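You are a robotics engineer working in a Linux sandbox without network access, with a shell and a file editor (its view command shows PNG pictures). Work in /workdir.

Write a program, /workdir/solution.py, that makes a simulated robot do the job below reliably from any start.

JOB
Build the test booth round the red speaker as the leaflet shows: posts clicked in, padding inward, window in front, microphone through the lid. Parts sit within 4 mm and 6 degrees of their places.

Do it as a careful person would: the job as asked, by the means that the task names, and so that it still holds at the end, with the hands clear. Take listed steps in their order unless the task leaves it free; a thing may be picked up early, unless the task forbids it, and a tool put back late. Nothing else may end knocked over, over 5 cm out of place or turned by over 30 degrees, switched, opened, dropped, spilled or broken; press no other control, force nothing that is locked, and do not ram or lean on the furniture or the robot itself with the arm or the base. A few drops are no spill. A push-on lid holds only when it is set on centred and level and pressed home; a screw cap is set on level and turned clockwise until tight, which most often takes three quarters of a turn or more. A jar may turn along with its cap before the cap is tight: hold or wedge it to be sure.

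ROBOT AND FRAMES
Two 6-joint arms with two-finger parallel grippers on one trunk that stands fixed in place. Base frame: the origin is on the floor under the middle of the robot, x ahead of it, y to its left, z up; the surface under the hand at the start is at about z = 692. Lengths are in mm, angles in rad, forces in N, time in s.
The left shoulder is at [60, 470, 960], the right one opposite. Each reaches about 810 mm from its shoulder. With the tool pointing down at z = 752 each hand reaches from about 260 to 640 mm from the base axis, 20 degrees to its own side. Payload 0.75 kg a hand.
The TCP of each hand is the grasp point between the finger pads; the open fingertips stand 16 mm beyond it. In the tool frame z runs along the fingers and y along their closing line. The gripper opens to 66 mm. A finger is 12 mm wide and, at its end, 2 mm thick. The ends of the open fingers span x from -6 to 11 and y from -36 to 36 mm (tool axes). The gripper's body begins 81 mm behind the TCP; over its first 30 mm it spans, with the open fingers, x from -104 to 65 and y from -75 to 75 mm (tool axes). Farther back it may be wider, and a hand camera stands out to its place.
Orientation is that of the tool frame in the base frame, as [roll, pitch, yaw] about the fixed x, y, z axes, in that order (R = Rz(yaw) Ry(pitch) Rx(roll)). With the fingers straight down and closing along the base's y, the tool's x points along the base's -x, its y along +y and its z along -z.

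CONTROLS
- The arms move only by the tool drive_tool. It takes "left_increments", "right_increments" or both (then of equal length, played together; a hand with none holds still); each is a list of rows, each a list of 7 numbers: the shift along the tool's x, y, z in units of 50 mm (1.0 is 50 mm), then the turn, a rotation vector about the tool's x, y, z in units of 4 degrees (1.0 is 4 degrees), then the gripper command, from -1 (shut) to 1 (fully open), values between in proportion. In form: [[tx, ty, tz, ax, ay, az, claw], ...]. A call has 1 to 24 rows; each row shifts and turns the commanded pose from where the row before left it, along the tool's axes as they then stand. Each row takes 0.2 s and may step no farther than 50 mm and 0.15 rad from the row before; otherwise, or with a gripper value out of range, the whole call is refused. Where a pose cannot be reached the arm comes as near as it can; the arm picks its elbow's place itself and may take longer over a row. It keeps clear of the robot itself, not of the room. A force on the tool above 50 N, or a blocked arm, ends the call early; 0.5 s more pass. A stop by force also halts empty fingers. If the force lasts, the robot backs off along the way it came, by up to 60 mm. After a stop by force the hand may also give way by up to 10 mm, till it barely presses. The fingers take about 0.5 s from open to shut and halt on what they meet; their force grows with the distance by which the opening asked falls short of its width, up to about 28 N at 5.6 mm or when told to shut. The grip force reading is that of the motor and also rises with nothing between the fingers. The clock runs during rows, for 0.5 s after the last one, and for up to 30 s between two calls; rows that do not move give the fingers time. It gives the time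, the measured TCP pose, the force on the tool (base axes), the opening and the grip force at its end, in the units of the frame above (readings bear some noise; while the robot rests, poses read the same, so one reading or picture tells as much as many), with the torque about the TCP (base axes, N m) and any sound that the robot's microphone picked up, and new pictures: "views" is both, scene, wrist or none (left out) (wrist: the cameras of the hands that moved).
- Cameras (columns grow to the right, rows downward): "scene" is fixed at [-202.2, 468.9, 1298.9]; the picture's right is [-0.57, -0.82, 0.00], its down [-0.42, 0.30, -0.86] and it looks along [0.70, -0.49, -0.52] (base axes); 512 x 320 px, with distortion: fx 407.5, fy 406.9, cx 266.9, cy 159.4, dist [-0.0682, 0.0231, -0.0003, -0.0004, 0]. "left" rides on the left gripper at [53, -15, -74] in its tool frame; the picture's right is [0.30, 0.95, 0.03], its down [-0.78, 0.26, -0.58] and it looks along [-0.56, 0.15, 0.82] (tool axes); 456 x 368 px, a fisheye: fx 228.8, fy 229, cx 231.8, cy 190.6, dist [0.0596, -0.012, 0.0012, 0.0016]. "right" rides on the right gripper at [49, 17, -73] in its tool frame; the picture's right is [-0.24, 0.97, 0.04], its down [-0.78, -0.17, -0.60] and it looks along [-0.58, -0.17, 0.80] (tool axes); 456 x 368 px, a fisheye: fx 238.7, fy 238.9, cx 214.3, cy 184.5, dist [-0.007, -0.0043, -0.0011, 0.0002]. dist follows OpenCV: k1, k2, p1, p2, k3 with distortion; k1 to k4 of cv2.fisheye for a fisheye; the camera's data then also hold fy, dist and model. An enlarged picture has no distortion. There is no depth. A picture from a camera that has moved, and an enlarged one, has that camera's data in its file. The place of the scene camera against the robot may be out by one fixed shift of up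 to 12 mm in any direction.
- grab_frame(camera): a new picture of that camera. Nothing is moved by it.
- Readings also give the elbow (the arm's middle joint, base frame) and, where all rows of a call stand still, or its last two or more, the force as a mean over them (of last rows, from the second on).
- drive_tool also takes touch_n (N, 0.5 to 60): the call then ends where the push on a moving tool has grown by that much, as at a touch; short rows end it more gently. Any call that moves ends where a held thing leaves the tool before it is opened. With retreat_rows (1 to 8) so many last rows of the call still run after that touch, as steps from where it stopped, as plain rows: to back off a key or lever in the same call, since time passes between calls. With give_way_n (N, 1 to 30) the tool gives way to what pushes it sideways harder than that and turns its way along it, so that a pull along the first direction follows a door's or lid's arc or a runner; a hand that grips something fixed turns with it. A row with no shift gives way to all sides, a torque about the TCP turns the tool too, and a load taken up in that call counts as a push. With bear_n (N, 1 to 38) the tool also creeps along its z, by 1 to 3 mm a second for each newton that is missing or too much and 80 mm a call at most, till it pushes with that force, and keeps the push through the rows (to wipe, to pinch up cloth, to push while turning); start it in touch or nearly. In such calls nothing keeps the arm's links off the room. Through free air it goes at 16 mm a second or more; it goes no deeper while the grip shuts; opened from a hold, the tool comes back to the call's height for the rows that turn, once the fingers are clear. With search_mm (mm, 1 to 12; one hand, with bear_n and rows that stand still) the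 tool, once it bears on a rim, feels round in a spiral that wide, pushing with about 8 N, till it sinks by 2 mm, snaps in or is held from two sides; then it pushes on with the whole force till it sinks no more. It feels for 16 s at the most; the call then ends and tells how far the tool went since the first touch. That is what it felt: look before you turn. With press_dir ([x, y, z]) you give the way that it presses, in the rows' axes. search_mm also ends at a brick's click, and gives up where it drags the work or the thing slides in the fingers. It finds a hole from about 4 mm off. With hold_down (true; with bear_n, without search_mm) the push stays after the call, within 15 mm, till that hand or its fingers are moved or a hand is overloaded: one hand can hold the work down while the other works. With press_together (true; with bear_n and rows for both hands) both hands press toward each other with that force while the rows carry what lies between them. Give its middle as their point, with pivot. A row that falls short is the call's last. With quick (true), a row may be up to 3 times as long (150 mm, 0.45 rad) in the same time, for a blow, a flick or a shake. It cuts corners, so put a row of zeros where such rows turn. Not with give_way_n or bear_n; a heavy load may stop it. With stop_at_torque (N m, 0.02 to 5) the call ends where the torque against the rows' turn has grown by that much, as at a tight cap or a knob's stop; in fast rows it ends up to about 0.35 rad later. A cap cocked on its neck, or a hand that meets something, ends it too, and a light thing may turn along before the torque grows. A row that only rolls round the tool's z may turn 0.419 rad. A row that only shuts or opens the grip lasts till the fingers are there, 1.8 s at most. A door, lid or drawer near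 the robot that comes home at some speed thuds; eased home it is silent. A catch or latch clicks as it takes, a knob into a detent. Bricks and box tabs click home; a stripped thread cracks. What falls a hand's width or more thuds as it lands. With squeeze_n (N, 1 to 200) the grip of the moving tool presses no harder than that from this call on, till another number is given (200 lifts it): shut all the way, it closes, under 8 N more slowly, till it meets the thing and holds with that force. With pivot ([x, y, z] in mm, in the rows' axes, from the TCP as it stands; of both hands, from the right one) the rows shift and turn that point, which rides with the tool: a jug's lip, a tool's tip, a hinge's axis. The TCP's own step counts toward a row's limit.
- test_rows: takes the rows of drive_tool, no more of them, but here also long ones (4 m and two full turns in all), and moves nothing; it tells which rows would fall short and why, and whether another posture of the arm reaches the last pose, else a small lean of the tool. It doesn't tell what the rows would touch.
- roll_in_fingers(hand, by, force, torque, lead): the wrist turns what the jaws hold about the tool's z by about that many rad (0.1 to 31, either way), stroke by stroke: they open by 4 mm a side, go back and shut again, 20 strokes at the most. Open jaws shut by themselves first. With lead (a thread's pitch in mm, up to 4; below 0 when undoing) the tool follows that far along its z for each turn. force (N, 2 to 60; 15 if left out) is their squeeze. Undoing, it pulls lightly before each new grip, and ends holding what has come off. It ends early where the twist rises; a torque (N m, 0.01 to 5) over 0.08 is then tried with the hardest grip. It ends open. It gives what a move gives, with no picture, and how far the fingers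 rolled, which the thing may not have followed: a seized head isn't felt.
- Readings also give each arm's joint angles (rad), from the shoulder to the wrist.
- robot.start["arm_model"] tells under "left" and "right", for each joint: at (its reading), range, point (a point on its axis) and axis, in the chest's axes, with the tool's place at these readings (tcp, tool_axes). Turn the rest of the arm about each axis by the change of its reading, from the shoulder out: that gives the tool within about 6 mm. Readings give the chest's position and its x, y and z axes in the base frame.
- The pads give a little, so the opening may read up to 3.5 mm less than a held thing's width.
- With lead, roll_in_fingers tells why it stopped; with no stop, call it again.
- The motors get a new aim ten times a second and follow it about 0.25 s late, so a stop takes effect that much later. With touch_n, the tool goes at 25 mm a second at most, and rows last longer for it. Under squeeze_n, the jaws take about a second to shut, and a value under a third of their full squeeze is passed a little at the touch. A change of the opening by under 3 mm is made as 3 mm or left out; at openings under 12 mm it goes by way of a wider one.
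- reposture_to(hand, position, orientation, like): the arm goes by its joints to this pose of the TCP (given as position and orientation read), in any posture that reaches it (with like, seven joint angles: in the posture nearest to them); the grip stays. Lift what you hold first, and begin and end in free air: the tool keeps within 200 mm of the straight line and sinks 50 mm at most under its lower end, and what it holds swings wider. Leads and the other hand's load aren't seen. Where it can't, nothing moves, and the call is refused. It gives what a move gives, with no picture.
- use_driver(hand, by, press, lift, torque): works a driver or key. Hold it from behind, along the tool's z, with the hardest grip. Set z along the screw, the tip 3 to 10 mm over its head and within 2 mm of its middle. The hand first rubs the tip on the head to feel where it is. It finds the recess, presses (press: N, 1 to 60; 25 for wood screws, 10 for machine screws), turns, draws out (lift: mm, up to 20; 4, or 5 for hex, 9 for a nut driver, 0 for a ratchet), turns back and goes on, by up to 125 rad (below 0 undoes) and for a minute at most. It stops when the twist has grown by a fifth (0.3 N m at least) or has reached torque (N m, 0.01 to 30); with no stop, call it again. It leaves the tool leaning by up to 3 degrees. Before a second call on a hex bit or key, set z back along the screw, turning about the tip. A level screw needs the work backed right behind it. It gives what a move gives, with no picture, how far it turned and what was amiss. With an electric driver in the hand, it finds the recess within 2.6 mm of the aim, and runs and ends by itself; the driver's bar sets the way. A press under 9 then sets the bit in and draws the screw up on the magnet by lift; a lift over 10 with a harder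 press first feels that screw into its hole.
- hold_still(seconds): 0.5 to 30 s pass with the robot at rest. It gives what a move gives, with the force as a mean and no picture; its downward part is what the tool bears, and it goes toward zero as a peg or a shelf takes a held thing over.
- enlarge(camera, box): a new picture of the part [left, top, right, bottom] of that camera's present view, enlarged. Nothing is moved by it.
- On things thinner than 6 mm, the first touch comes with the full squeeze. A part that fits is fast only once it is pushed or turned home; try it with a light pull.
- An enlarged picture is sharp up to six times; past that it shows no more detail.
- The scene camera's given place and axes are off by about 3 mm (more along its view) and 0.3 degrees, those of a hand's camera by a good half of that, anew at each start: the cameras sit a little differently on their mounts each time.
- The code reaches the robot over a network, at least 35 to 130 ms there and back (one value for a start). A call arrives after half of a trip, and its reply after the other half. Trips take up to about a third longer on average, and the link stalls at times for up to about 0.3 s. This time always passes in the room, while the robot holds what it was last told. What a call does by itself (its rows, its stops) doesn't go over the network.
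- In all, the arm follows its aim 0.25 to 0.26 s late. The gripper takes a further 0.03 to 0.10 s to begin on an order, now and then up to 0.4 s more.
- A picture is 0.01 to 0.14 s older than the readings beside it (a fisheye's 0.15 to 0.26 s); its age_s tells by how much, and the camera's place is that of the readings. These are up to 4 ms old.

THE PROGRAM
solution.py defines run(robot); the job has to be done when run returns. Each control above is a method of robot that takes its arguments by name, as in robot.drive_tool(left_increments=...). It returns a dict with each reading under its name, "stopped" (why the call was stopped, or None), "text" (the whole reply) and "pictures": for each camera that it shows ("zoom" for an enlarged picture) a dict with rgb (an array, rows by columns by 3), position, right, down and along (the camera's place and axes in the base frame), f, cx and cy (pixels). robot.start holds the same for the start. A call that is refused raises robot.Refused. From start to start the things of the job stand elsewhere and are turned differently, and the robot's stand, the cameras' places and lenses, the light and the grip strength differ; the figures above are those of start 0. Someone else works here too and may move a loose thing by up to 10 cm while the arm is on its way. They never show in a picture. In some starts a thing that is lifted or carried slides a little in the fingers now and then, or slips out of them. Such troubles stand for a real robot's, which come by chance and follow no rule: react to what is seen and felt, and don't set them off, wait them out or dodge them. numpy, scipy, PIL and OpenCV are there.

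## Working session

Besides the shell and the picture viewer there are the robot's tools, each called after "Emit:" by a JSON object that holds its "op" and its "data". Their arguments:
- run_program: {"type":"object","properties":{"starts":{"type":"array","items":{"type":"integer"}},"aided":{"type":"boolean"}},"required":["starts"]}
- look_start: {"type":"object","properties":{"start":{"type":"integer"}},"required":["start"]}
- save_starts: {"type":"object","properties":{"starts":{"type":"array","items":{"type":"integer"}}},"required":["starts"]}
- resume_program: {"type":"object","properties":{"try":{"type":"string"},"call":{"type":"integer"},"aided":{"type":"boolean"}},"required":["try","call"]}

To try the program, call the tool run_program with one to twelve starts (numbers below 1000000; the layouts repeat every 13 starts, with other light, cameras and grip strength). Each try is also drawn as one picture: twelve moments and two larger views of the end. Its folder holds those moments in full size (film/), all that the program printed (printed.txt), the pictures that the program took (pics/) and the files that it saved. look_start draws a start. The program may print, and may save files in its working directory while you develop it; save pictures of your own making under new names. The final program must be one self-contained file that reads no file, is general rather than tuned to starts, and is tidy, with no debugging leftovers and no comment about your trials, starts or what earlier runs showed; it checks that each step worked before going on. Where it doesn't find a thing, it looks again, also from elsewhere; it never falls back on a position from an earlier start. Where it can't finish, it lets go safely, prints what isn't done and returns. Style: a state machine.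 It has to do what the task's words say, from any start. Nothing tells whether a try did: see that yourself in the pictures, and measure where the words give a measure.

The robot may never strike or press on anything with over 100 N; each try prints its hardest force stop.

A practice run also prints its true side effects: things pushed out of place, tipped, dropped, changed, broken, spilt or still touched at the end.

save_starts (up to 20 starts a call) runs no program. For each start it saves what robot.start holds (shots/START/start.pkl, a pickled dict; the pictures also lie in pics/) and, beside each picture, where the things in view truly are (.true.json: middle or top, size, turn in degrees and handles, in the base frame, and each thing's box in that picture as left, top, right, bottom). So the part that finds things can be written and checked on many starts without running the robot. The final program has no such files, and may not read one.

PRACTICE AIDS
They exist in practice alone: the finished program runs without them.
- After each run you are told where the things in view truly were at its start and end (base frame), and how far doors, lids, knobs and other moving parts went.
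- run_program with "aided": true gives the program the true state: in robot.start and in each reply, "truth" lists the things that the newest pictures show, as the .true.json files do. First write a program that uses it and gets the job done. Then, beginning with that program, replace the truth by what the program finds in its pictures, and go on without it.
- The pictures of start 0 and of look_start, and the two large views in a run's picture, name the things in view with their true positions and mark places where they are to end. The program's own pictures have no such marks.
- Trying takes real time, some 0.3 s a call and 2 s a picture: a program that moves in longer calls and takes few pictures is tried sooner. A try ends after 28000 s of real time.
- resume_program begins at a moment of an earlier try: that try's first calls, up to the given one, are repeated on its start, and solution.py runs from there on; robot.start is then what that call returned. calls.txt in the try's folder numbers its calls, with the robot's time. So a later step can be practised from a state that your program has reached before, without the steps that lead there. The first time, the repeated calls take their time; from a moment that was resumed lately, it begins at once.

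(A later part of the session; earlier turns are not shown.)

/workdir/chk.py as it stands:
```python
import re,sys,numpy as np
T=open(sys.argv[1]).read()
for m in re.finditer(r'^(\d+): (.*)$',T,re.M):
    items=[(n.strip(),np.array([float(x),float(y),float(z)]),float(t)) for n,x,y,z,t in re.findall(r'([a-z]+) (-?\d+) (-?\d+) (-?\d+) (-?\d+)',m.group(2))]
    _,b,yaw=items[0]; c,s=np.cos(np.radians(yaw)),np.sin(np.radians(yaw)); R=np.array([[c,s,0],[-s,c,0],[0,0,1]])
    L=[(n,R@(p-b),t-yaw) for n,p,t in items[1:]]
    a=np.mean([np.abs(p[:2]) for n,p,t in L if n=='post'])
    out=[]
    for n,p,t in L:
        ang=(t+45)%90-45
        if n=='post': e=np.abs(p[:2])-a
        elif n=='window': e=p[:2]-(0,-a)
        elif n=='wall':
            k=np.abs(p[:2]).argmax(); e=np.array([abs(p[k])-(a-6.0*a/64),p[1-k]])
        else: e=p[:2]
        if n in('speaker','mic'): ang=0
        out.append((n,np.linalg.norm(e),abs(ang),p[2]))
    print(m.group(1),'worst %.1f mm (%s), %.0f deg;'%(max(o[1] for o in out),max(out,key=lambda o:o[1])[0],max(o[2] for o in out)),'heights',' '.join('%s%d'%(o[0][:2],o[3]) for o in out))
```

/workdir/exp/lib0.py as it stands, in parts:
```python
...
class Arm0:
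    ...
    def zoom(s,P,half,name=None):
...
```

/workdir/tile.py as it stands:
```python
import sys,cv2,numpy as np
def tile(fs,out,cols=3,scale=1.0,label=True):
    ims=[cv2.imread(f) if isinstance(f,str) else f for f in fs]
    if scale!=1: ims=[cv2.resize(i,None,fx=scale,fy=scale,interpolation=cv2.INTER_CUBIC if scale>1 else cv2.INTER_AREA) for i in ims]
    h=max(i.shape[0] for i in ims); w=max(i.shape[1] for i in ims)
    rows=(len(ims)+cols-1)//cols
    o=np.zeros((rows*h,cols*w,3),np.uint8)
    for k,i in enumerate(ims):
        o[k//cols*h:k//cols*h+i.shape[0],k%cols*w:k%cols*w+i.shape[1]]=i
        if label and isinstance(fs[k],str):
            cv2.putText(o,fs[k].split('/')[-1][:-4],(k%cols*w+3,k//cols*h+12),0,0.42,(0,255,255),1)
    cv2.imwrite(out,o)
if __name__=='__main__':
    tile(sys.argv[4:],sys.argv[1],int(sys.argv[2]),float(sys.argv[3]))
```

Emit:
{"op": "run_program", "data": {"starts": [19500,19501,19502,19503,19504,19505,19506,19507,19508,19509,19510,19511]}}

```text
start 19500: the program ran to its end; ended at 994 s after 685 calls; force stops 0; side effects: none; picture: runs/029_start19500/film.png
truly, at the start (base frame, mm): booth base middle [424.0, -31.0, 704.0], turned -170.0 degrees; sample block middle [378.0, -322.0, 706.0], turned 102.0 degrees; red speaker middle [362.0, -248.0, 722.0], turned 171.0 degrees; clear window middle [304.0, 230.0, 743.0], turned 102.0 degrees; padded wall middle [355.0, 241.0, 743.0], turned -78.0 degrees; padded wall middle [412.0, 253.0, 743.0], turned -78.0 degrees; padded wall middle [470.0, 266.0, 743.0], turned -78.0 degrees; booth lid middle [495.0, -302.0, 716.0], turned -159.0 degrees; measuring microphone middle [383.0, -389.0, 745.0], turned 94.0 degrees; corner post middle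 [327.0, 121.0, 759.0], turned 109.0 degrees; corner post middle [385.0, 133.0, 759.0], turned 102.0 degrees; corner post middle [443.0, 146.0, 759.0], turned -169.0 degrees; corner post middle [500.0, 158.0, 759.0], turned 102.0 degrees; wall rack middle [400.0, 205.0, 705.0], turned -78.0 degrees; lid board middle [462.0, -308.0, 709.0], turned -78.0 degrees; test booth leaflet middle [691.0, -40.0, 813.0], turned -79.0 degrees
truly, at the end (base frame, mm): booth base middle [424.0, -31.0, 704.0], turned -170.0 degrees; sample block middle [424.0, -30.0, 718.0], turned -170.0 degrees; red speaker middle [424.0, -30.0, 747.0], turned 117.0 degrees; clear window middle [413.0, 27.0, 762.0], turned 11.0 degrees; padded wall middle [371.0, -40.0, 762.0], turned 100.0 degrees; padded wall middle [476.0, -21.0, 762.0], turned -80.0 degrees; padded wall middle [434.0, -83.0, 762.0], turned -170.0 degrees; booth lid middle [424.0, -30.0, 821.0], turned -80.0 degrees; measuring microphone middle [424.0, -31.0, 840.0], turned -170.0 degrees; corner post middle [492.0, -78.0, 757.0], turned -169.0 degrees; corner post middle [376.0, -99.0, 757.0], turned -170.0 degrees; corner post middle [355.0, 17.0, 757.0], turned 100.0 degrees; corner post middle [471.0, 37.0, 757.0], turned 10.0 degrees
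truly, parts that move: light switch turns from -8 (shut) to 8 (open) degrees: 8 at the start, 8 to 8 on the way, 8 at the end
The booth is built.

start 19501: the program ran to its end; ended at 1018 s after 713 calls; force stops 0; side effects: none; picture: runs/029_start19501/film.png
truly, at the start (base frame, mm): booth base middle [413.0, -289.0, 722.0], turned -42.0 degrees; sample block middle [222.0, -485.0, 724.0], turned 82.0 degrees; red speaker middle [245.0, -400.0, 740.0], turned -152.0 degrees; clear window middle [376.0, 39.0, 760.0], turned 80.0 degrees; padded wall middle [429.0, 30.0, 760.0], turned -100.0 degrees; padded wall middle [489.0, 19.0, 760.0], turned -100.0 degrees; padded wall middle [549.0, 9.0, 760.0], turned -100.0 degrees; booth lid middle [341.0, -538.0, 734.0], turned 88.0 degrees; measuring microphone middle [221.0, -559.0, 762.0], turned 124.0 degrees; corner post middle [357.0, -74.0, 776.0], turned 80.0 degrees; corner post middle [417.0, -85.0, 776.0], turned 80.0 degrees; corner post middle [476.0, -95.0, 776.0], turned 80.0 degrees; corner post middle [536.0, -105.0, 776.0], turned 80.0 degrees; test booth leaflet middle [657.0, -331.0, 832.0], turned -102.0 degrees; wall rack middle [459.0, -22.0, 722.0], turned -100.0 degrees; lid board middle [304.0, -513.0, 727.0], turned -106.0 degrees
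truly, at the end (base frame, mm): booth base middle [413.0, -289.0, 722.0], turned -42.0 degrees; sample block middle [413.0, -289.0, 735.0], turned 138.0 degrees; red speaker middle [413.0, -289.0, 764.0], turned 127.0 degrees; clear window middle [372.0, -334.0, 779.0], turned 138.0 degrees; padded wall middle [372.0, -252.0, 779.0], turned 48.0 degrees; padded wall middle [454.0, -326.0, 779.0], turned -132.0 degrees; padded wall middle [449.0, -248.0, 779.0], turned -42.0 degrees; booth lid middle [412.0, -289.0, 837.0], turned -42.0 degrees; measuring microphone middle [413.0, -288.0, 855.0], turned 92.0 degrees; corner post middle [409.0, -204.0, 774.0], turned -132.0 degrees; corner post middle [417.0, -375.0, 774.0], turned 48.0 degrees; corner post middle [499.0, -285.0, 774.0], turned 48.0 degrees; corner post middle [327.0, -294.0, 774.0], turned 138.0 degrees; lid board middle [305.0, -513.0, 727.0], turned -106.0 degrees
Setback: the padded wall is not where it was
The booth is built.

start 19502: the program ran to its end; ended at 1062 s after 710 calls; force stops 0; side effects: none; picture: runs/029_start19502/film.png
truly, at the start (base frame, mm): booth base middle [494.0, -63.0, 717.0], turned 12.0 degrees; sample block middle [438.0, -337.0, 719.0], turned -71.0 degrees; red speaker middle [428.0, -237.0, 735.0], turned 76.0 degrees; clear window middle [376.0, 260.0, 756.0], turned 97.0 degrees; padded wall middle [429.0, 267.0, 756.0], turned -83.0 degrees; padded wall middle [490.0, 274.0, 756.0], turned -83.0 degrees; padded wall middle [550.0, 282.0, 756.0], turned -83.0 degrees; booth lid middle [585.0, -298.0, 729.0], turned 104.0 degrees; measuring microphone middle [442.0, -414.0, 758.0], turned 76.0 degrees; corner post middle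 [390.0, 145.0, 772.0], turned 97.0 degrees; corner post middle [451.0, 153.0, 772.0], turned -180.0 degrees; corner post middle [511.0, 160.0, 772.0], turned 98.0 degrees; corner post middle [572.0, 168.0, 772.0], turned 97.0 degrees; wall rack middle [473.0, 226.0, 717.0], turned -83.0 degrees
truly, at the end (base frame, mm): booth base middle [472.0, -80.0, 717.0], turned 6.0 degrees; sample block middle [473.0, -80.0, 731.0], turned 6.0 degrees; red speaker middle [472.0, -80.0, 760.0], turned 156.0 degrees; clear window middle [479.0, -141.0, 775.0], turned 6.0 degrees; padded wall middle [417.0, -85.0, 775.0], turned 96.0 degrees; padded wall middle [527.0, -74.0, 775.0], turned -84.0 degrees; padded wall middle [466.0, -25.0, 775.0], turned 5.0 degrees; booth lid middle [473.0, -80.0, 835.0], turned 95.0 degrees; measuring microphone middle [473.0, -79.0, 853.0], turned 19.0 degrees; corner post middle [539.0, -135.0, 770.0], turned 96.0 degrees; corner post middle [527.0, -14.0, 770.0], turned -174.0 degrees; corner post middle [406.0, -26.0, 770.0], turned 6.0 degrees; corner post middle [418.0, -147.0, 770.0], turned 5.0 degrees
The booth is built.

start 19503: the program ran to its end; ended at 1088 s after 765 calls; force stops 0; side effects: none; picture: runs/029_start19503/film.png
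truly, at the start (base frame, mm): booth base middle [515.0, 8.0, 706.0], turned 81.0 degrees; sample block middle [380.0, -240.0, 709.0], turned 95.0 degrees; red speaker middle [389.0, -154.0, 724.0], turned 27.0 degrees; clear window middle [363.0, 267.0, 744.0], turned 106.0 degrees; padded wall middle [413.0, 282.0, 744.0], turned -74.0 degrees; padded wall middle [469.0, 298.0, 744.0], turned -74.0 degrees; padded wall middle [526.0, 315.0, 744.0], turned -74.0 degrees; booth lid middle [500.0, -266.0, 718.0], turned 78.0 degrees; measuring microphone middle [350.0, -341.0, 746.0], turned 133.0 degrees; corner post middle [394.0, 160.0, 759.0], turned 106.0 degrees; corner post middle [451.0, 177.0, 759.0], turned -80.0 degrees; corner post middle [507.0, 193.0, 759.0], turned -79.0 degrees; corner post middle [563.0, 210.0, 759.0], turned -167.0 degrees; lid board middle [456.0, -252.0, 711.0], turned -96.0 degrees; wall rack middle [461.0, 249.0, 707.0], turned -74.0 degrees; test booth leaflet middle [731.0, -52.0, 815.0], turned -87.0 degrees
truly, at the end (base frame, mm): booth base middle [480.0, -1.0, 706.0], turned 74.0 degrees; sample block middle [481.0, 0.0, 720.0], turned -106.0 degrees; red speaker middle [480.0, 0.0, 748.0], turned -36.0 degrees; clear window middle [537.0, -16.0, 762.0], turned 75.0 degrees; padded wall middle [429.0, 13.0, 762.0], turned 74.0 degrees; padded wall middle [467.0, -52.0, 762.0], turned 164.0 degrees; padded wall middle [495.0, 50.0, 762.0], turned -16.0 degrees; booth lid middle [481.0, 0.0, 819.0], turned 164.0 degrees; measuring microphone middle [481.0, 0.0, 837.0], turned -139.0 degrees; corner post middle [408.0, -41.0, 758.0], turned 74.0 degrees; corner post middle [440.0, 72.0, 758.0], turned -16.0 degrees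; corner post middle [553.0, 40.0, 758.0], turned -16.0 degrees; corner post middle [521.0, -73.0, 758.0], turned 164.0 degrees
The booth is built.

start 19504: the program ran to its end; ended at 996 s after 720 calls; force stops 0; side effects: none; picture: runs/029_start19504/film.png
truly, at the start (base frame, mm): booth base middle [421.0, -214.0, 755.0], turned -7.0 degrees; sample block middle [393.0, -476.0, 758.0], turned -115.0 degrees; red speaker middle [405.0, -379.0, 775.0], turned 132.0 degrees; clear window middle [339.0, 114.0, 797.0], turned 97.0 degrees; padded wall middle [398.0, 122.0, 797.0], turned -83.0 degrees; padded wall middle [465.0, 130.0, 797.0], turned -83.0 degrees; padded wall middle [532.0, 139.0, 797.0], turned -83.0 degrees; booth lid middle [561.0, -496.0, 768.0], turned 141.0 degrees; measuring microphone middle [409.0, -559.0, 799.0], turned 33.0 degrees; corner post middle [355.0, -12.0, 814.0], turned 104.0 degrees; corner post middle [422.0, -4.0, 814.0], turned 97.0 degrees; corner post middle [489.0, 5.0, 814.0], turned 97.0 degrees; corner post middle [556.0, 13.0, 814.0], turned -85.0 degrees; wall rack middle [447.0, 77.0, 756.0], turned -83.0 degrees; lid board middle [496.0, -481.0, 760.0], turned -98.0 degrees; test booth leaflet middle [775.0, -117.0, 872.0], turned -81.0 degrees
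truly, at the end (base frame, mm): booth base middle [420.0, -215.0, 755.0], turned -7.0 degrees; sample block middle [420.0, -215.0, 770.0], turned 173.0 degrees; red speaker middle [421.0, -214.0, 802.0], turned -8.0 degrees; clear window middle [413.0, -281.0, 818.0], turned -7.0 degrees; padded wall middle [481.0, -222.0, 818.0], turned -97.0 degrees; padded wall middle [360.0, -207.0, 818.0], turned 83.0 degrees; padded wall middle [428.0, -154.0, 818.0], turned -7.0 degrees; booth lid middle [420.0, -214.0, 882.0], turned 173.0 degrees; measuring microphone middle [420.0, -215.0, 901.0], turned -1.0 degrees; corner post middle [345.0, -273.0, 812.0], turned -7.0 degrees; corner post middle [479.0, -290.0, 812.0], turned 173.0 degrees; corner post middle [496.0, -156.0, 812.0], turned 173.0 degrees; corner post middle [362.0, -139.0, 812.0], turned -97.0 degrees; lid board middle [494.0, -481.0, 760.0], turned -99.0 degrees
The booth is built.

start 19505: the program ran to its end; ended at 1179 s after 829 calls; force stops 0; side effects: none; picture: runs/029_start19505/film.png
truly, at the start (base frame, mm): booth base middle [523.0, -84.0, 789.0], turned -177.0 degrees; sample block middle [393.0, -340.0, 792.0], turned -100.0 degrees; red speaker middle [404.0, -264.0, 809.0], turned -39.0 degrees; clear window middle [457.0, 235.0, 832.0], turned 81.0 degrees; padded wall middle [510.0, 226.0, 831.0], turned -99.0 degrees; padded wall middle [570.0, 216.0, 831.0], turned -99.0 degrees; padded wall middle [630.0, 206.0, 831.0], turned -99.0 degrees; booth lid middle [509.0, -366.0, 802.0], turned 88.0 degrees; measuring microphone middle [346.0, -428.0, 833.0], turned -127.0 degrees; corner post middle [438.0, 121.0, 849.0], turned 81.0 degrees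; corner post middle [498.0, 111.0, 849.0], turned 81.0 degrees; corner post middle [558.0, 101.0, 849.0], turned 81.0 degrees; corner post middle [618.0, 91.0, 849.0], turned 173.0 degrees; lid board middle [464.0, -353.0, 795.0], turned -98.0 degrees; wall rack middle [540.0, 174.0, 790.0], turned -99.0 degrees; test booth leaflet middle [765.0, -105.0, 910.0], turned -96.0 degrees
truly, at the end (base frame, mm): booth base middle [493.0, -105.0, 789.0], turned 177.0 degrees; sample block middle [494.0, -105.0, 804.0], turned -3.0 degrees; red speaker middle [494.0, -104.0, 836.0], turned 50.0 degrees; clear window middle [497.0, -44.0, 852.0], turned -3.0 degrees; padded wall middle [438.0, -102.0, 852.0], turned 86.0 degrees; padded wall middle [490.0, -160.0, 852.0], turned 177.0 degrees; padded wall middle [548.0, -108.0, 852.0], turned -93.0 degrees; booth lid middle [493.0, -104.0, 917.0], turned 177.0 degrees; measuring microphone middle [493.0, -104.0, 937.0], turned -24.0 degrees; corner post middle [551.0, -170.0, 847.0], turned 87.0 degrees; corner post middle [429.0, -163.0, 847.0], turned 86.0 degrees; corner post middle [436.0, -41.0, 847.0], turned -3.0 degrees; corner post middle [558.0, -48.0, 847.0], turned 87.0 degrees; lid board middle [464.0, -353.0, 795.0], turned -98.0 degrees
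The booth is built.

start 19506: the program ran to its end; ended at 1068 s after 736 calls; force stops 0; side effects: none; picture: runs/029_start19506/film.png
truly, at the start (base frame, mm): booth base middle [467.0, -157.0, 820.0], turned 18.0 degrees; sample block middle [431.0, -391.0, 823.0], turned 100.0 degrees; red speaker middle [437.0, -310.0, 841.0], turned -27.0 degrees; clear window middle [365.0, 113.0, 865.0], turned 110.0 degrees; padded wall middle [414.0, 131.0, 864.0], turned -70.0 degrees; padded wall middle [470.0, 151.0, 864.0], turned -70.0 degrees; padded wall middle [526.0, 171.0, 864.0], turned -70.0 degrees; booth lid middle [565.0, -381.0, 834.0], turned -173.0 degrees; measuring microphone middle [430.0, -458.0, 867.0], turned -68.0 degrees; corner post middle [403.0, 8.0, 882.0], turned 20.0 degrees; corner post middle [458.0, 28.0, 882.0], turned 110.0 degrees; corner post middle [514.0, 48.0, 882.0], turned 110.0 degrees; corner post middle [570.0, 68.0, 882.0], turned 110.0 degrees; wall rack middle [464.0, 101.0, 821.0], turned -70.0 degrees
truly, at the end (base frame, mm): booth base middle [467.0, -157.0, 820.0], turned 18.0 degrees; sample block middle [468.0, -156.0, 836.0], turned -162.0 degrees; red speaker middle [467.0, -156.0, 870.0], turned 18.0 degrees; clear window middle [487.0, -213.0, 886.0], turned 18.0 degrees; padded wall middle [416.0, -173.0, 886.0], turned 108.0 degrees; padded wall middle [518.0, -140.0, 886.0], turned -72.0 degrees; padded wall middle [451.0, -106.0, 886.0], turned 18.0 degrees; booth lid middle [466.0, -157.0, 954.0], turned -72.0 degrees; measuring microphone middle [466.0, -157.0, 975.0], turned -114.0 degrees; corner post middle [505.0, -82.0, 881.0], turned 18.0 degrees; corner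 post middle [542.0, -195.0, 881.0], turned 109.0 degrees; corner post middle [429.0, -232.0, 881.0], turned -162.0 degrees; corner post middle [393.0, -119.0, 881.0], turned 108.0 degrees; lid board middle [516.0, -380.0, 826.0], turned -80.0 degrees
The booth is built.

start 19507: the program ran to its end; ended at 1167 s after 813 calls; force stops 0; side effects: none; picture: runs/029_start19507/film.png
truly, at the start (base frame, mm): booth base middle [561.0, -121.0, 801.0], turned -162.0 degrees; sample block middle [448.0, -473.0, 804.0], turned -114.0 degrees; red speaker middle [473.0, -394.0, 821.0], turned -87.0 degrees; clear window middle [373.0, 150.0, 844.0], turned 104.0 degrees; padded wall middle [430.0, 164.0, 844.0], turned -76.0 degrees; padded wall middle [495.0, 180.0, 844.0], turned -76.0 degrees; padded wall middle [559.0, 196.0, 844.0], turned -76.0 degrees; booth lid middle [597.0, -509.0, 814.0], turned -102.0 degrees; measuring microphone middle [441.0, -545.0, 846.0], turned -54.0 degrees; corner post middle [403.0, 28.0, 862.0], turned -75.0 degrees; corner post middle [468.0, 44.0, 862.0], turned -170.0 degrees; corner post middle [532.0, 60.0, 862.0], turned -169.0 degrees; corner post middle [596.0, 76.0, 862.0], turned 104.0 degrees; wall rack middle [483.0, 125.0, 802.0], turned -76.0 degrees
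truly, at the end (base frame, mm): booth base middle [526.0, -140.0, 801.0], turned -179.0 degrees; sample block middle [527.0, -140.0, 816.0], turned 1.0 degrees; red speaker middle [527.0, -139.0, 849.0], turned -10.0 degrees; clear window middle [526.0, -73.0, 866.0], turned 1.0 degrees; padded wall middle [527.0, -199.0, 866.0], turned -179.0 degrees; padded wall middle [586.0, -138.0, 866.0], turned -89.0 degrees; padded wall middle [466.0, -140.0, 866.0], turned 91.0 degrees; booth lid middle [525.0, -139.0, 932.0], turned -89.0 degrees; measuring microphone middle [525.0, -138.0, 952.0], turned 56.0 degrees; corner post middle [593.0, -205.0, 860.0], turned -90.0 degrees; corner post middle [591.0, -72.0, 860.0], turned -179.0 degrees; corner post middle [460.0, -207.0, 860.0], turned -179.0 degrees; corner post middle [459.0, -74.0, 860.0], turned 1.0 degrees; lid board middle [541.0, -495.0, 807.0], turned -100.0 degrees
The booth is built.

start 19508: the program ran to its end; ended at 989 s after 699 calls; force stops 0; side effects: none; picture: runs/029_start19508/film.png
truly, at the start (base frame, mm): booth base middle [323.0, 27.0, 701.0], turned 106.0 degrees; sample block middle [297.0, -234.0, 704.0], turned 98.0 degrees; red speaker middle [287.0, -159.0, 719.0], turned -108.0 degrees; clear window middle [254.0, 291.0, 740.0], turned 99.0 degrees; padded wall middle [305.0, 299.0, 740.0], turned -81.0 degrees; padded wall middle [363.0, 308.0, 740.0], turned -81.0 degrees; padded wall middle [421.0, 317.0, 740.0], turned -81.0 degrees; booth lid middle [426.0, -200.0, 713.0], turned 7.0 degrees; measuring microphone middle [330.0, -313.0, 742.0], turned 7.0 degrees; corner post middle [271.0, 181.0, 756.0], turned -169.0 degrees; corner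 post middle [329.0, 190.0, 756.0], turned 98.0 degrees; corner post middle [387.0, 199.0, 756.0], turned 99.0 degrees; corner post middle [445.0, 208.0, 756.0], turned -177.0 degrees; wall rack middle [348.0, 261.0, 702.0], turned -81.0 degrees; test booth leaflet middle [611.0, 66.0, 810.0], turned -82.0 degrees; lid board middle [381.0, -227.0, 706.0], turned -82.0 degrees
truly, at the end (base frame, mm): booth base middle [323.0, 27.0, 701.0], turned 106.0 degrees; sample block middle [323.0, 28.0, 715.0], turned -74.0 degrees; red speaker middle [323.0, 29.0, 745.0], turned 85.0 degrees; clear window middle [380.0, 44.0, 760.0], turned -74.0 degrees; padded wall middle [337.0, -23.0, 760.0], turned -164.0 degrees; padded wall middle [272.0, 12.0, 760.0], turned 106.0 degrees; padded wall middle [309.0, 79.0, 760.0], turned 16.0 degrees; booth lid middle [323.0, 28.0, 819.0], turned -74.0 degrees; measuring microphone middle [323.0, 28.0, 838.0], turned -9.0 degrees; corner post middle [363.0, 100.0, 755.0], turned 16.0 degrees; corner post middle [250.0, 68.0, 755.0], turned -74.0 degrees; corner post middle [283.0, -45.0, 755.0], turned -164.0 degrees; corner post middle [396.0, -13.0, 755.0], turned -74.0 degrees
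The booth is built.

start 19509: the program ran to its end; ended at 966 s after 672 calls; force stops 0; side effects: none; picture: runs/029_start19509/film.png
truly, at the start (base frame, mm): booth base middle [428.0, -227.0, 730.0], turned 170.0 degrees; sample block middle [385.0, -501.0, 733.0], turned -97.0 degrees; red speaker middle [392.0, -418.0, 748.0], turned -160.0 degrees; clear window middle [272.0, 34.0, 769.0], turned 105.0 degrees; padded wall middle [324.0, 48.0, 768.0], turned -75.0 degrees; padded wall middle [384.0, 64.0, 768.0], turned -75.0 degrees; padded wall middle [443.0, 80.0, 768.0], turned -75.0 degrees; booth lid middle [510.0, -537.0, 742.0], turned -22.0 degrees; measuring microphone middle [345.0, -594.0, 770.0], turned 153.0 degrees; corner post middle [302.0, -78.0, 784.0], turned 105.0 degrees; corner post middle [361.0, -62.0, 784.0], turned 105.0 degrees; corner post middle [421.0, -46.0, 784.0], turned -163.0 degrees; corner post middle [480.0, -30.0, 784.0], turned 21.0 degrees; wall rack middle [374.0, 13.0, 731.0], turned -75.0 degrees; test booth leaflet middle [674.0, -184.0, 840.0], turned -82.0 degrees; lid board middle [471.0, -520.0, 735.0], turned -99.0 degrees
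truly, at the end (base frame, mm): booth base middle [428.0, -227.0, 730.0], turned 170.0 degrees; red speaker middle [427.0, -227.0, 773.0], turned -34.0 degrees; clear window middle [440.0, -166.0, 787.0], turned 170.0 degrees; padded wall middle [374.0, -217.0, 787.0], turned 80.0 degrees; padded wall middle [483.0, -236.0, 787.0], turned -100.0 degrees; padded wall middle [419.0, -282.0, 787.0], turned 170.0 degrees; booth lid middle [428.0, -227.0, 846.0], turned -100.0 degrees; measuring microphone middle [427.0, -227.0, 864.0], turned -20.0 degrees; corner post middle [478.0, -298.0, 782.0], turned 80.0 degrees; corner post middle [379.0, -156.0, 782.0], turned 80.0 degrees; corner post middle [357.0, -276.0, 782.0], turned -100.0 degrees; corner post middle [500.0, -178.0, 782.0], turned -10.0 degrees; lid board middle [471.0, -520.0, 735.0], turned -99.0 degrees
The booth is built.

start 19510: the program ran to its end; ended at 1059 s after 735 calls; force stops 0; side effects: none; picture: runs/029_start19510/film.png
truly, at the start (base frame, mm): booth base middle [473.0, -73.0, 797.0], turned 162.0 degrees; sample block middle [332.0, -332.0, 800.0], turned 108.0 degrees; red speaker middle [384.0, -230.0, 818.0], turned -66.0 degrees; clear window middle [426.0, 252.0, 843.0], turned 95.0 degrees; padded wall middle [486.0, 257.0, 843.0], turned -85.0 degrees; padded wall middle [553.0, 263.0, 843.0], turned -85.0 degrees; padded wall middle [620.0, 269.0, 843.0], turned -85.0 degrees; booth lid middle [501.0, -351.0, 811.0], turned 174.0 degrees; measuring microphone middle [337.0, -414.0, 845.0], turned -97.0 degrees; corner post middle [438.0, 124.0, 862.0], turned 95.0 degrees; corner post middle [505.0, 131.0, 862.0], turned 95.0 degrees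; corner post middle [572.0, 137.0, 862.0], turned 99.0 degrees; corner post middle [639.0, 143.0, 862.0], turned -84.0 degrees; wall rack middle [533.0, 210.0, 798.0], turned -85.0 degrees; lid board middle [469.0, -360.0, 803.0], turned -102.0 degrees
truly, at the end (base frame, mm): booth base middle [473.0, -73.0, 797.0], turned 162.0 degrees; sample block middle [474.0, -73.0, 813.0], turned 162.0 degrees; red speaker middle [473.0, -72.0, 848.0], turned -125.0 degrees; clear window middle [495.0, -9.0, 866.0], turned 162.0 degrees; padded wall middle [416.0, -54.0, 866.0], turned 72.0 degrees; padded wall middle [455.0, -131.0, 866.0], turned 163.0 degrees; padded wall middle [532.0, -91.0, 866.0], turned -108.0 degrees; booth lid middle [474.0, -72.0, 936.0], turned 162.0 degrees; measuring microphone middle [474.0, -73.0, 958.0], turned 11.0 degrees; corner post middle [517.0, -158.0, 860.0], turned 73.0 degrees; corner post middle [558.0, -29.0, 860.0], turned 72.0 degrees; corner post middle [429.0, 12.0, 860.0], turned 73.0 degrees; corner post middle [389.0, -117.0, 860.0], turned -108.0 degrees; lid board middle [469.0, -360.0, 803.0], turned -102.0 degrees
The booth is built.

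start 19511: the program ran to its end; ended at 1034 s after 720 calls; force stops 0; side effects: none; picture: runs/029_start19511/film.png
truly, at the start (base frame, mm): booth base middle [482.0, -227.0, 783.0], turned -84.0 degrees; sample block middle [393.0, -487.0, 785.0], turned 100.0 degrees; red speaker middle [389.0, -402.0, 802.0], turned -38.0 degrees; clear window middle [424.0, 91.0, 824.0], turned 90.0 degrees; padded wall middle [477.0, 91.0, 824.0], turned -90.0 degrees; padded wall middle [537.0, 90.0, 824.0], turned -90.0 degrees; padded wall middle [597.0, 90.0, 824.0], turned -90.0 degrees; booth lid middle [514.0, -480.0, 795.0], turned 85.0 degrees; measuring microphone middle [365.0, -594.0, 826.0], turned 105.0 degrees; corner post middle [423.0, -23.0, 841.0], turned 96.0 degrees; corner post middle [483.0, -23.0, 841.0], turned -97.0 degrees; corner post middle [543.0, -23.0, 841.0], turned 90.0 degrees; corner post middle [603.0, -23.0, 841.0], turned 90.0 degrees; wall rack middle [515.0, 45.0, 784.0], turned -90.0 degrees
truly, at the end (base frame, mm): booth base middle [482.0, -227.0, 783.0], turned -84.0 degrees; sample block middle [482.0, -227.0, 797.0], turned 96.0 degrees; red speaker middle [483.0, -227.0, 829.0], turned 5.0 degrees; clear window middle [422.0, -232.0, 844.0], turned 96.0 degrees; padded wall middle [536.0, -221.0, 844.0], turned -84.0 degrees; padded wall middle [486.0, -282.0, 844.0], turned -174.0 degrees; padded wall middle [477.0, -173.0, 844.0], turned 6.0 degrees; booth lid middle [482.0, -227.0, 907.0], turned 6.0 degrees; measuring microphone middle [482.0, -227.0, 926.0], turned -152.0 degrees; corner post middle [548.0, -281.0, 839.0], turned 6.0 degrees; corner post middle [417.0, -174.0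, 839.0], turned -174.0 degrees; corner post middle [536.0, -162.0, 839.0], turned 96.0 degrees; corner post middle [428.0, -293.0, 839.0], turned 96.0 degrees; lid board middle [472.0, -505.0, 788.0], turned -90.0 degrees
The booth is built.
```

```bash
cd /workdir && cp solution.py old/solution_029.py && cat > v/r029.txt <<'EOF'
19500: base 424 -31 704 -170; block 424 -30 718 -170; speaker 424 -30 747 117; window 413 27 762 11; wall 371 -40 762 100; wall 476 -21 762 -80; wall 434 -83 762 -170; lid 424 -30 821 -80; mic 424 -31 840 -170; post 492 -78 757 -169; post 376 -99 757 -170; post 355 17 757 100; post 471 37 757 10
19501: base 413 -289 722 -42; block 413 -289 735 138; speaker 413 -289 764 127; window 372 -334 779 138; wall 372 -252 779 48; wall 454 -326 779 -132; wall 449 -248 779 -42; lid 412 -289 837 -42; mic 413 -288 855 92; post 409 -204 774 -132; post 417 -375 774 48; post 499 -285 774 48; post 327 -294 774 138
19502: base 472 -80 717 6; block 473 -80 731 6; speaker 472 -80 760 156; window 479 -141 775 6; wall 417 -85 775 96; wall 527 -74 775 -84; wall 466 -25 775 5; lid 473 -80 835 95; mic 473 -79 853 19; post 539 -135 770 96; post 527 -14 770 -174; post 406 -26 770 6; post 418 -147 770 5
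19503: base 480 -1 706 74; block 481 0 720 -106; speaker 480 0 748 -36; window 537 -16 762 75; wall 429 13 762 74; wall 467 -52 762 164; wall 495 50 762 -16; lid 481 0 819 164; mic 481 0 837 -139; post 408 -41 758 74; post 440 72 758 -16; post 553 40 758 -16; post 521 -73 758 164
19504: base 420 -215 755 -7; block 420 -215 770 173; speaker 421 -214 802 -8; window 413 -281 818 -7; wall 481 -222 818 -97; wall 360 -207 818 83; wall 428 -154 818 -7; lid 420 -214 882 173; mic 420 -215 901 -1; post 345 -273 812 -7; post 479 -290 812 173; post 496 -156 812 173; post 362 -139 812 -97
19505: base 493 -105 789 177; block 494 -105 804 -3; speaker 494 -104 836 50; window 497 -44 852 -3; wall 438 -102 852 86; wall 490 -160 852 177; wall 548 -108 852 -93; lid 493 -104 917 177; mic 493 -104 937 -24; post 551 -170 847 87; post 429 -163 847 86; post 436 -41 847 -3; post 558 -48 847 87
19506: base 467 -157 820 18; block 468 -156 836 -162; speaker 467 -156 870 18; window 487 -213 886 18; wall 416 -173 886 108; wall 518 -140 886 -72; wall 451 -106 886 18; lid 466 -157 954 -72; mic 466 -157 975 -114; post 505 -82 881 18; post 542 -195 881 109; post 429 -232 881 -162; post 393 -119 881 108
19507: base 526 -140 801 -179; block 527 -140 816 1; speaker 527 -139 849 -10; window 526 -73 866 1; wall 527 -199 866 -179; wall 586 -138 866 -89; wall 466 -140 866 91; lid 525 -139 932 -89; mic 525 -138 952 56; post 593 -205 860 -90; post 591 -72 860 -179; post 460 -207 860 -179; post 459 -74 860 1
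19508: base 323 27 701 106; block 323 28 715 -74; speaker 323 29 745 85; window 380 44 760 -74; wall 337 -23 760 -164; wall 272 12 760 106; wall 309 79 760 16; lid 323 28 819 -74; mic 323 28 838 -9; post 363 100 755 16; post 250 68 755 -74; post 283 -45 755 -164; post 396 -13 755 -74
19509: base 428 -227 730 170; speaker 427 -227 773 -34; window 440 -166 787 170; wall 374 -217 787 80; wall 483 -236 787 -100; wall 419 -282 787 170; lid 428 -227 846 -100; mic 427 -227 864 -20; post 478 -298 782 80; post 379 -156 782 80; post 357 -276 782 -100; post 500 -178 782 -10
19510: base 473 -73 797 162; block 474 -73 813 162; speaker 473 -72 848 -125; window 495 -9 866 162; wall 416 -54 866 72; wall 455 -131 866 163; wall 532 -91 866 -108; lid 474 -72 936 162; mic 474 -73 958 11; post 517 -158 860 73; post 558 -29 860 72; post 429 12 860 73; post 389 -117 860 -108
19511: base 482 -227 783 -84; block 482 -227 797 96; speaker 483 -227 829 5; window 422 -232 844 96; wall 536 -221 844 -84; wall 486 -282 844 -174; wall 477 -173 844 6; lid 482 -227 907 6; mic 482 -227 926 -152; post 548 -281 839 6; post 417 -174 839 -174; post 536 -162 839 96; post 428 -293 839 96
EOF
python3 chk.py v/r029.txt; cmp solution.py runs/029_start19511/solution.py && echo same; grep -nE "open\(|pickle|truth|imwrite|print\(" solution.py; grep -niE "#.*(start [0-9]|trial|run [0-9]|earlier)" solution.py; python3 - <<'EOF'
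import glob,cv2
from tile import tile
fs=[cv2.resize(cv2.imread(sorted(glob.glob(f'runs/029_start{s}/film/*.png'))[-1]),(384,240),interpolation=cv2.INTER_AREA) for s in range(19500,19512)]
a=sorted(glob.glob('runs/029_start19509/pics/*zoom.png'))
fs+=[cv2.resize(cv2.imread(a[-k]),(240,240),interpolation=cv2.INTER_AREA) for k in (90,89,35,34)]
tile(fs,'v/a.png',4,1)
EOF
```

```text
19500 worst 1.0 mm (block), 1 deg; heights bl14 sp43 wi58 wa58 wa58 wa58 li117 mi136 po53 po53 po53 po53
19501 worst 1.0 mm (lid), 0 deg; heights bl13 sp42 wi57 wa57 wa57 wa57 li115 mi133 po52 po52 po52 po52
19502 worst 1.4 mm (mic), 1 deg; heights bl14 sp43 wi58 wa58 wa58 wa58 li118 mi136 po53 po53 po53 po53
19503 worst 1.7 mm (wall), 1 deg; heights bl14 sp42 wi56 wa56 wa56 wa56 li113 mi131 po52 po52 po52 po52
19504 worst 1.6 mm (window), 0 deg; heights bl15 sp47 wi63 wa63 wa63 wa63 li127 mi146 po57 po57 po57 po57
19505 worst 1.4 mm (speaker), 1 deg; heights bl15 sp47 wi63 wa63 wa63 wa63 li128 mi148 po58 po58 po58 po58
19506 worst 1.7 mm (window), 1 deg; heights bl16 sp50 wi66 wa66 wa66 wa66 li134 mi155 po61 po61 po61 po61
19507 worst 2.2 mm (mic), 1 deg; heights bl15 sp48 wi65 wa65 wa65 wa65 li131 mi151 po59 po59 po59 po59
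19508 worst 2.0 mm (speaker), 0 deg; heights bl14 sp44 wi59 wa59 wa59 wa59 li118 mi137 po54 po54 po54 po54
19509 worst 1.5 mm (window), 0 deg; heights sp43 wi57 wa57 wa57 wa57 li116 mi134 po52 po52 po52 po52
19510 worst 1.4 mm (lid), 1 deg; heights bl16 sp51 wi69 wa69 wa69 wa69 li139 mi161 po63 po63 po63 po63
19511 worst 2.0 mm (wall), 0 deg; heights bl14 sp46 wi61 wa61 wa61 wa61 li124 mi143 po56 po56 po56 po56
same
2297:                print(f"Setback: {setback}")
2492:                print(f"The {arm.side} hand may not be clear: {setback}")
2494:        print("Not done: " + ", ".join(missing) + "." if missing else "The booth is built.")
```

View /workdir/v/a.png

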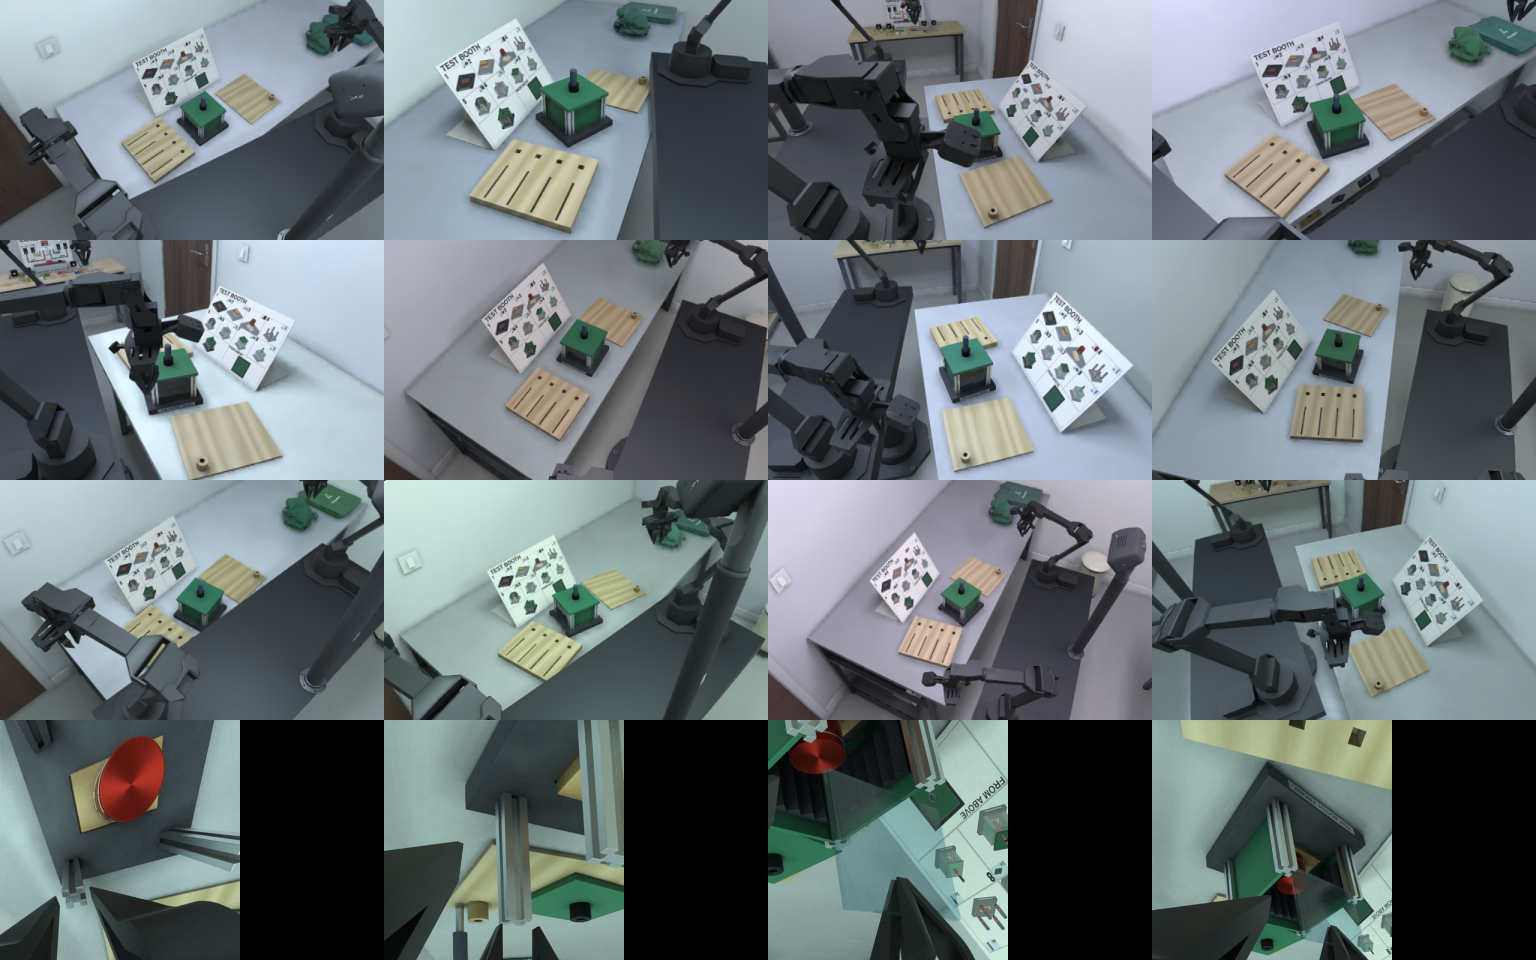

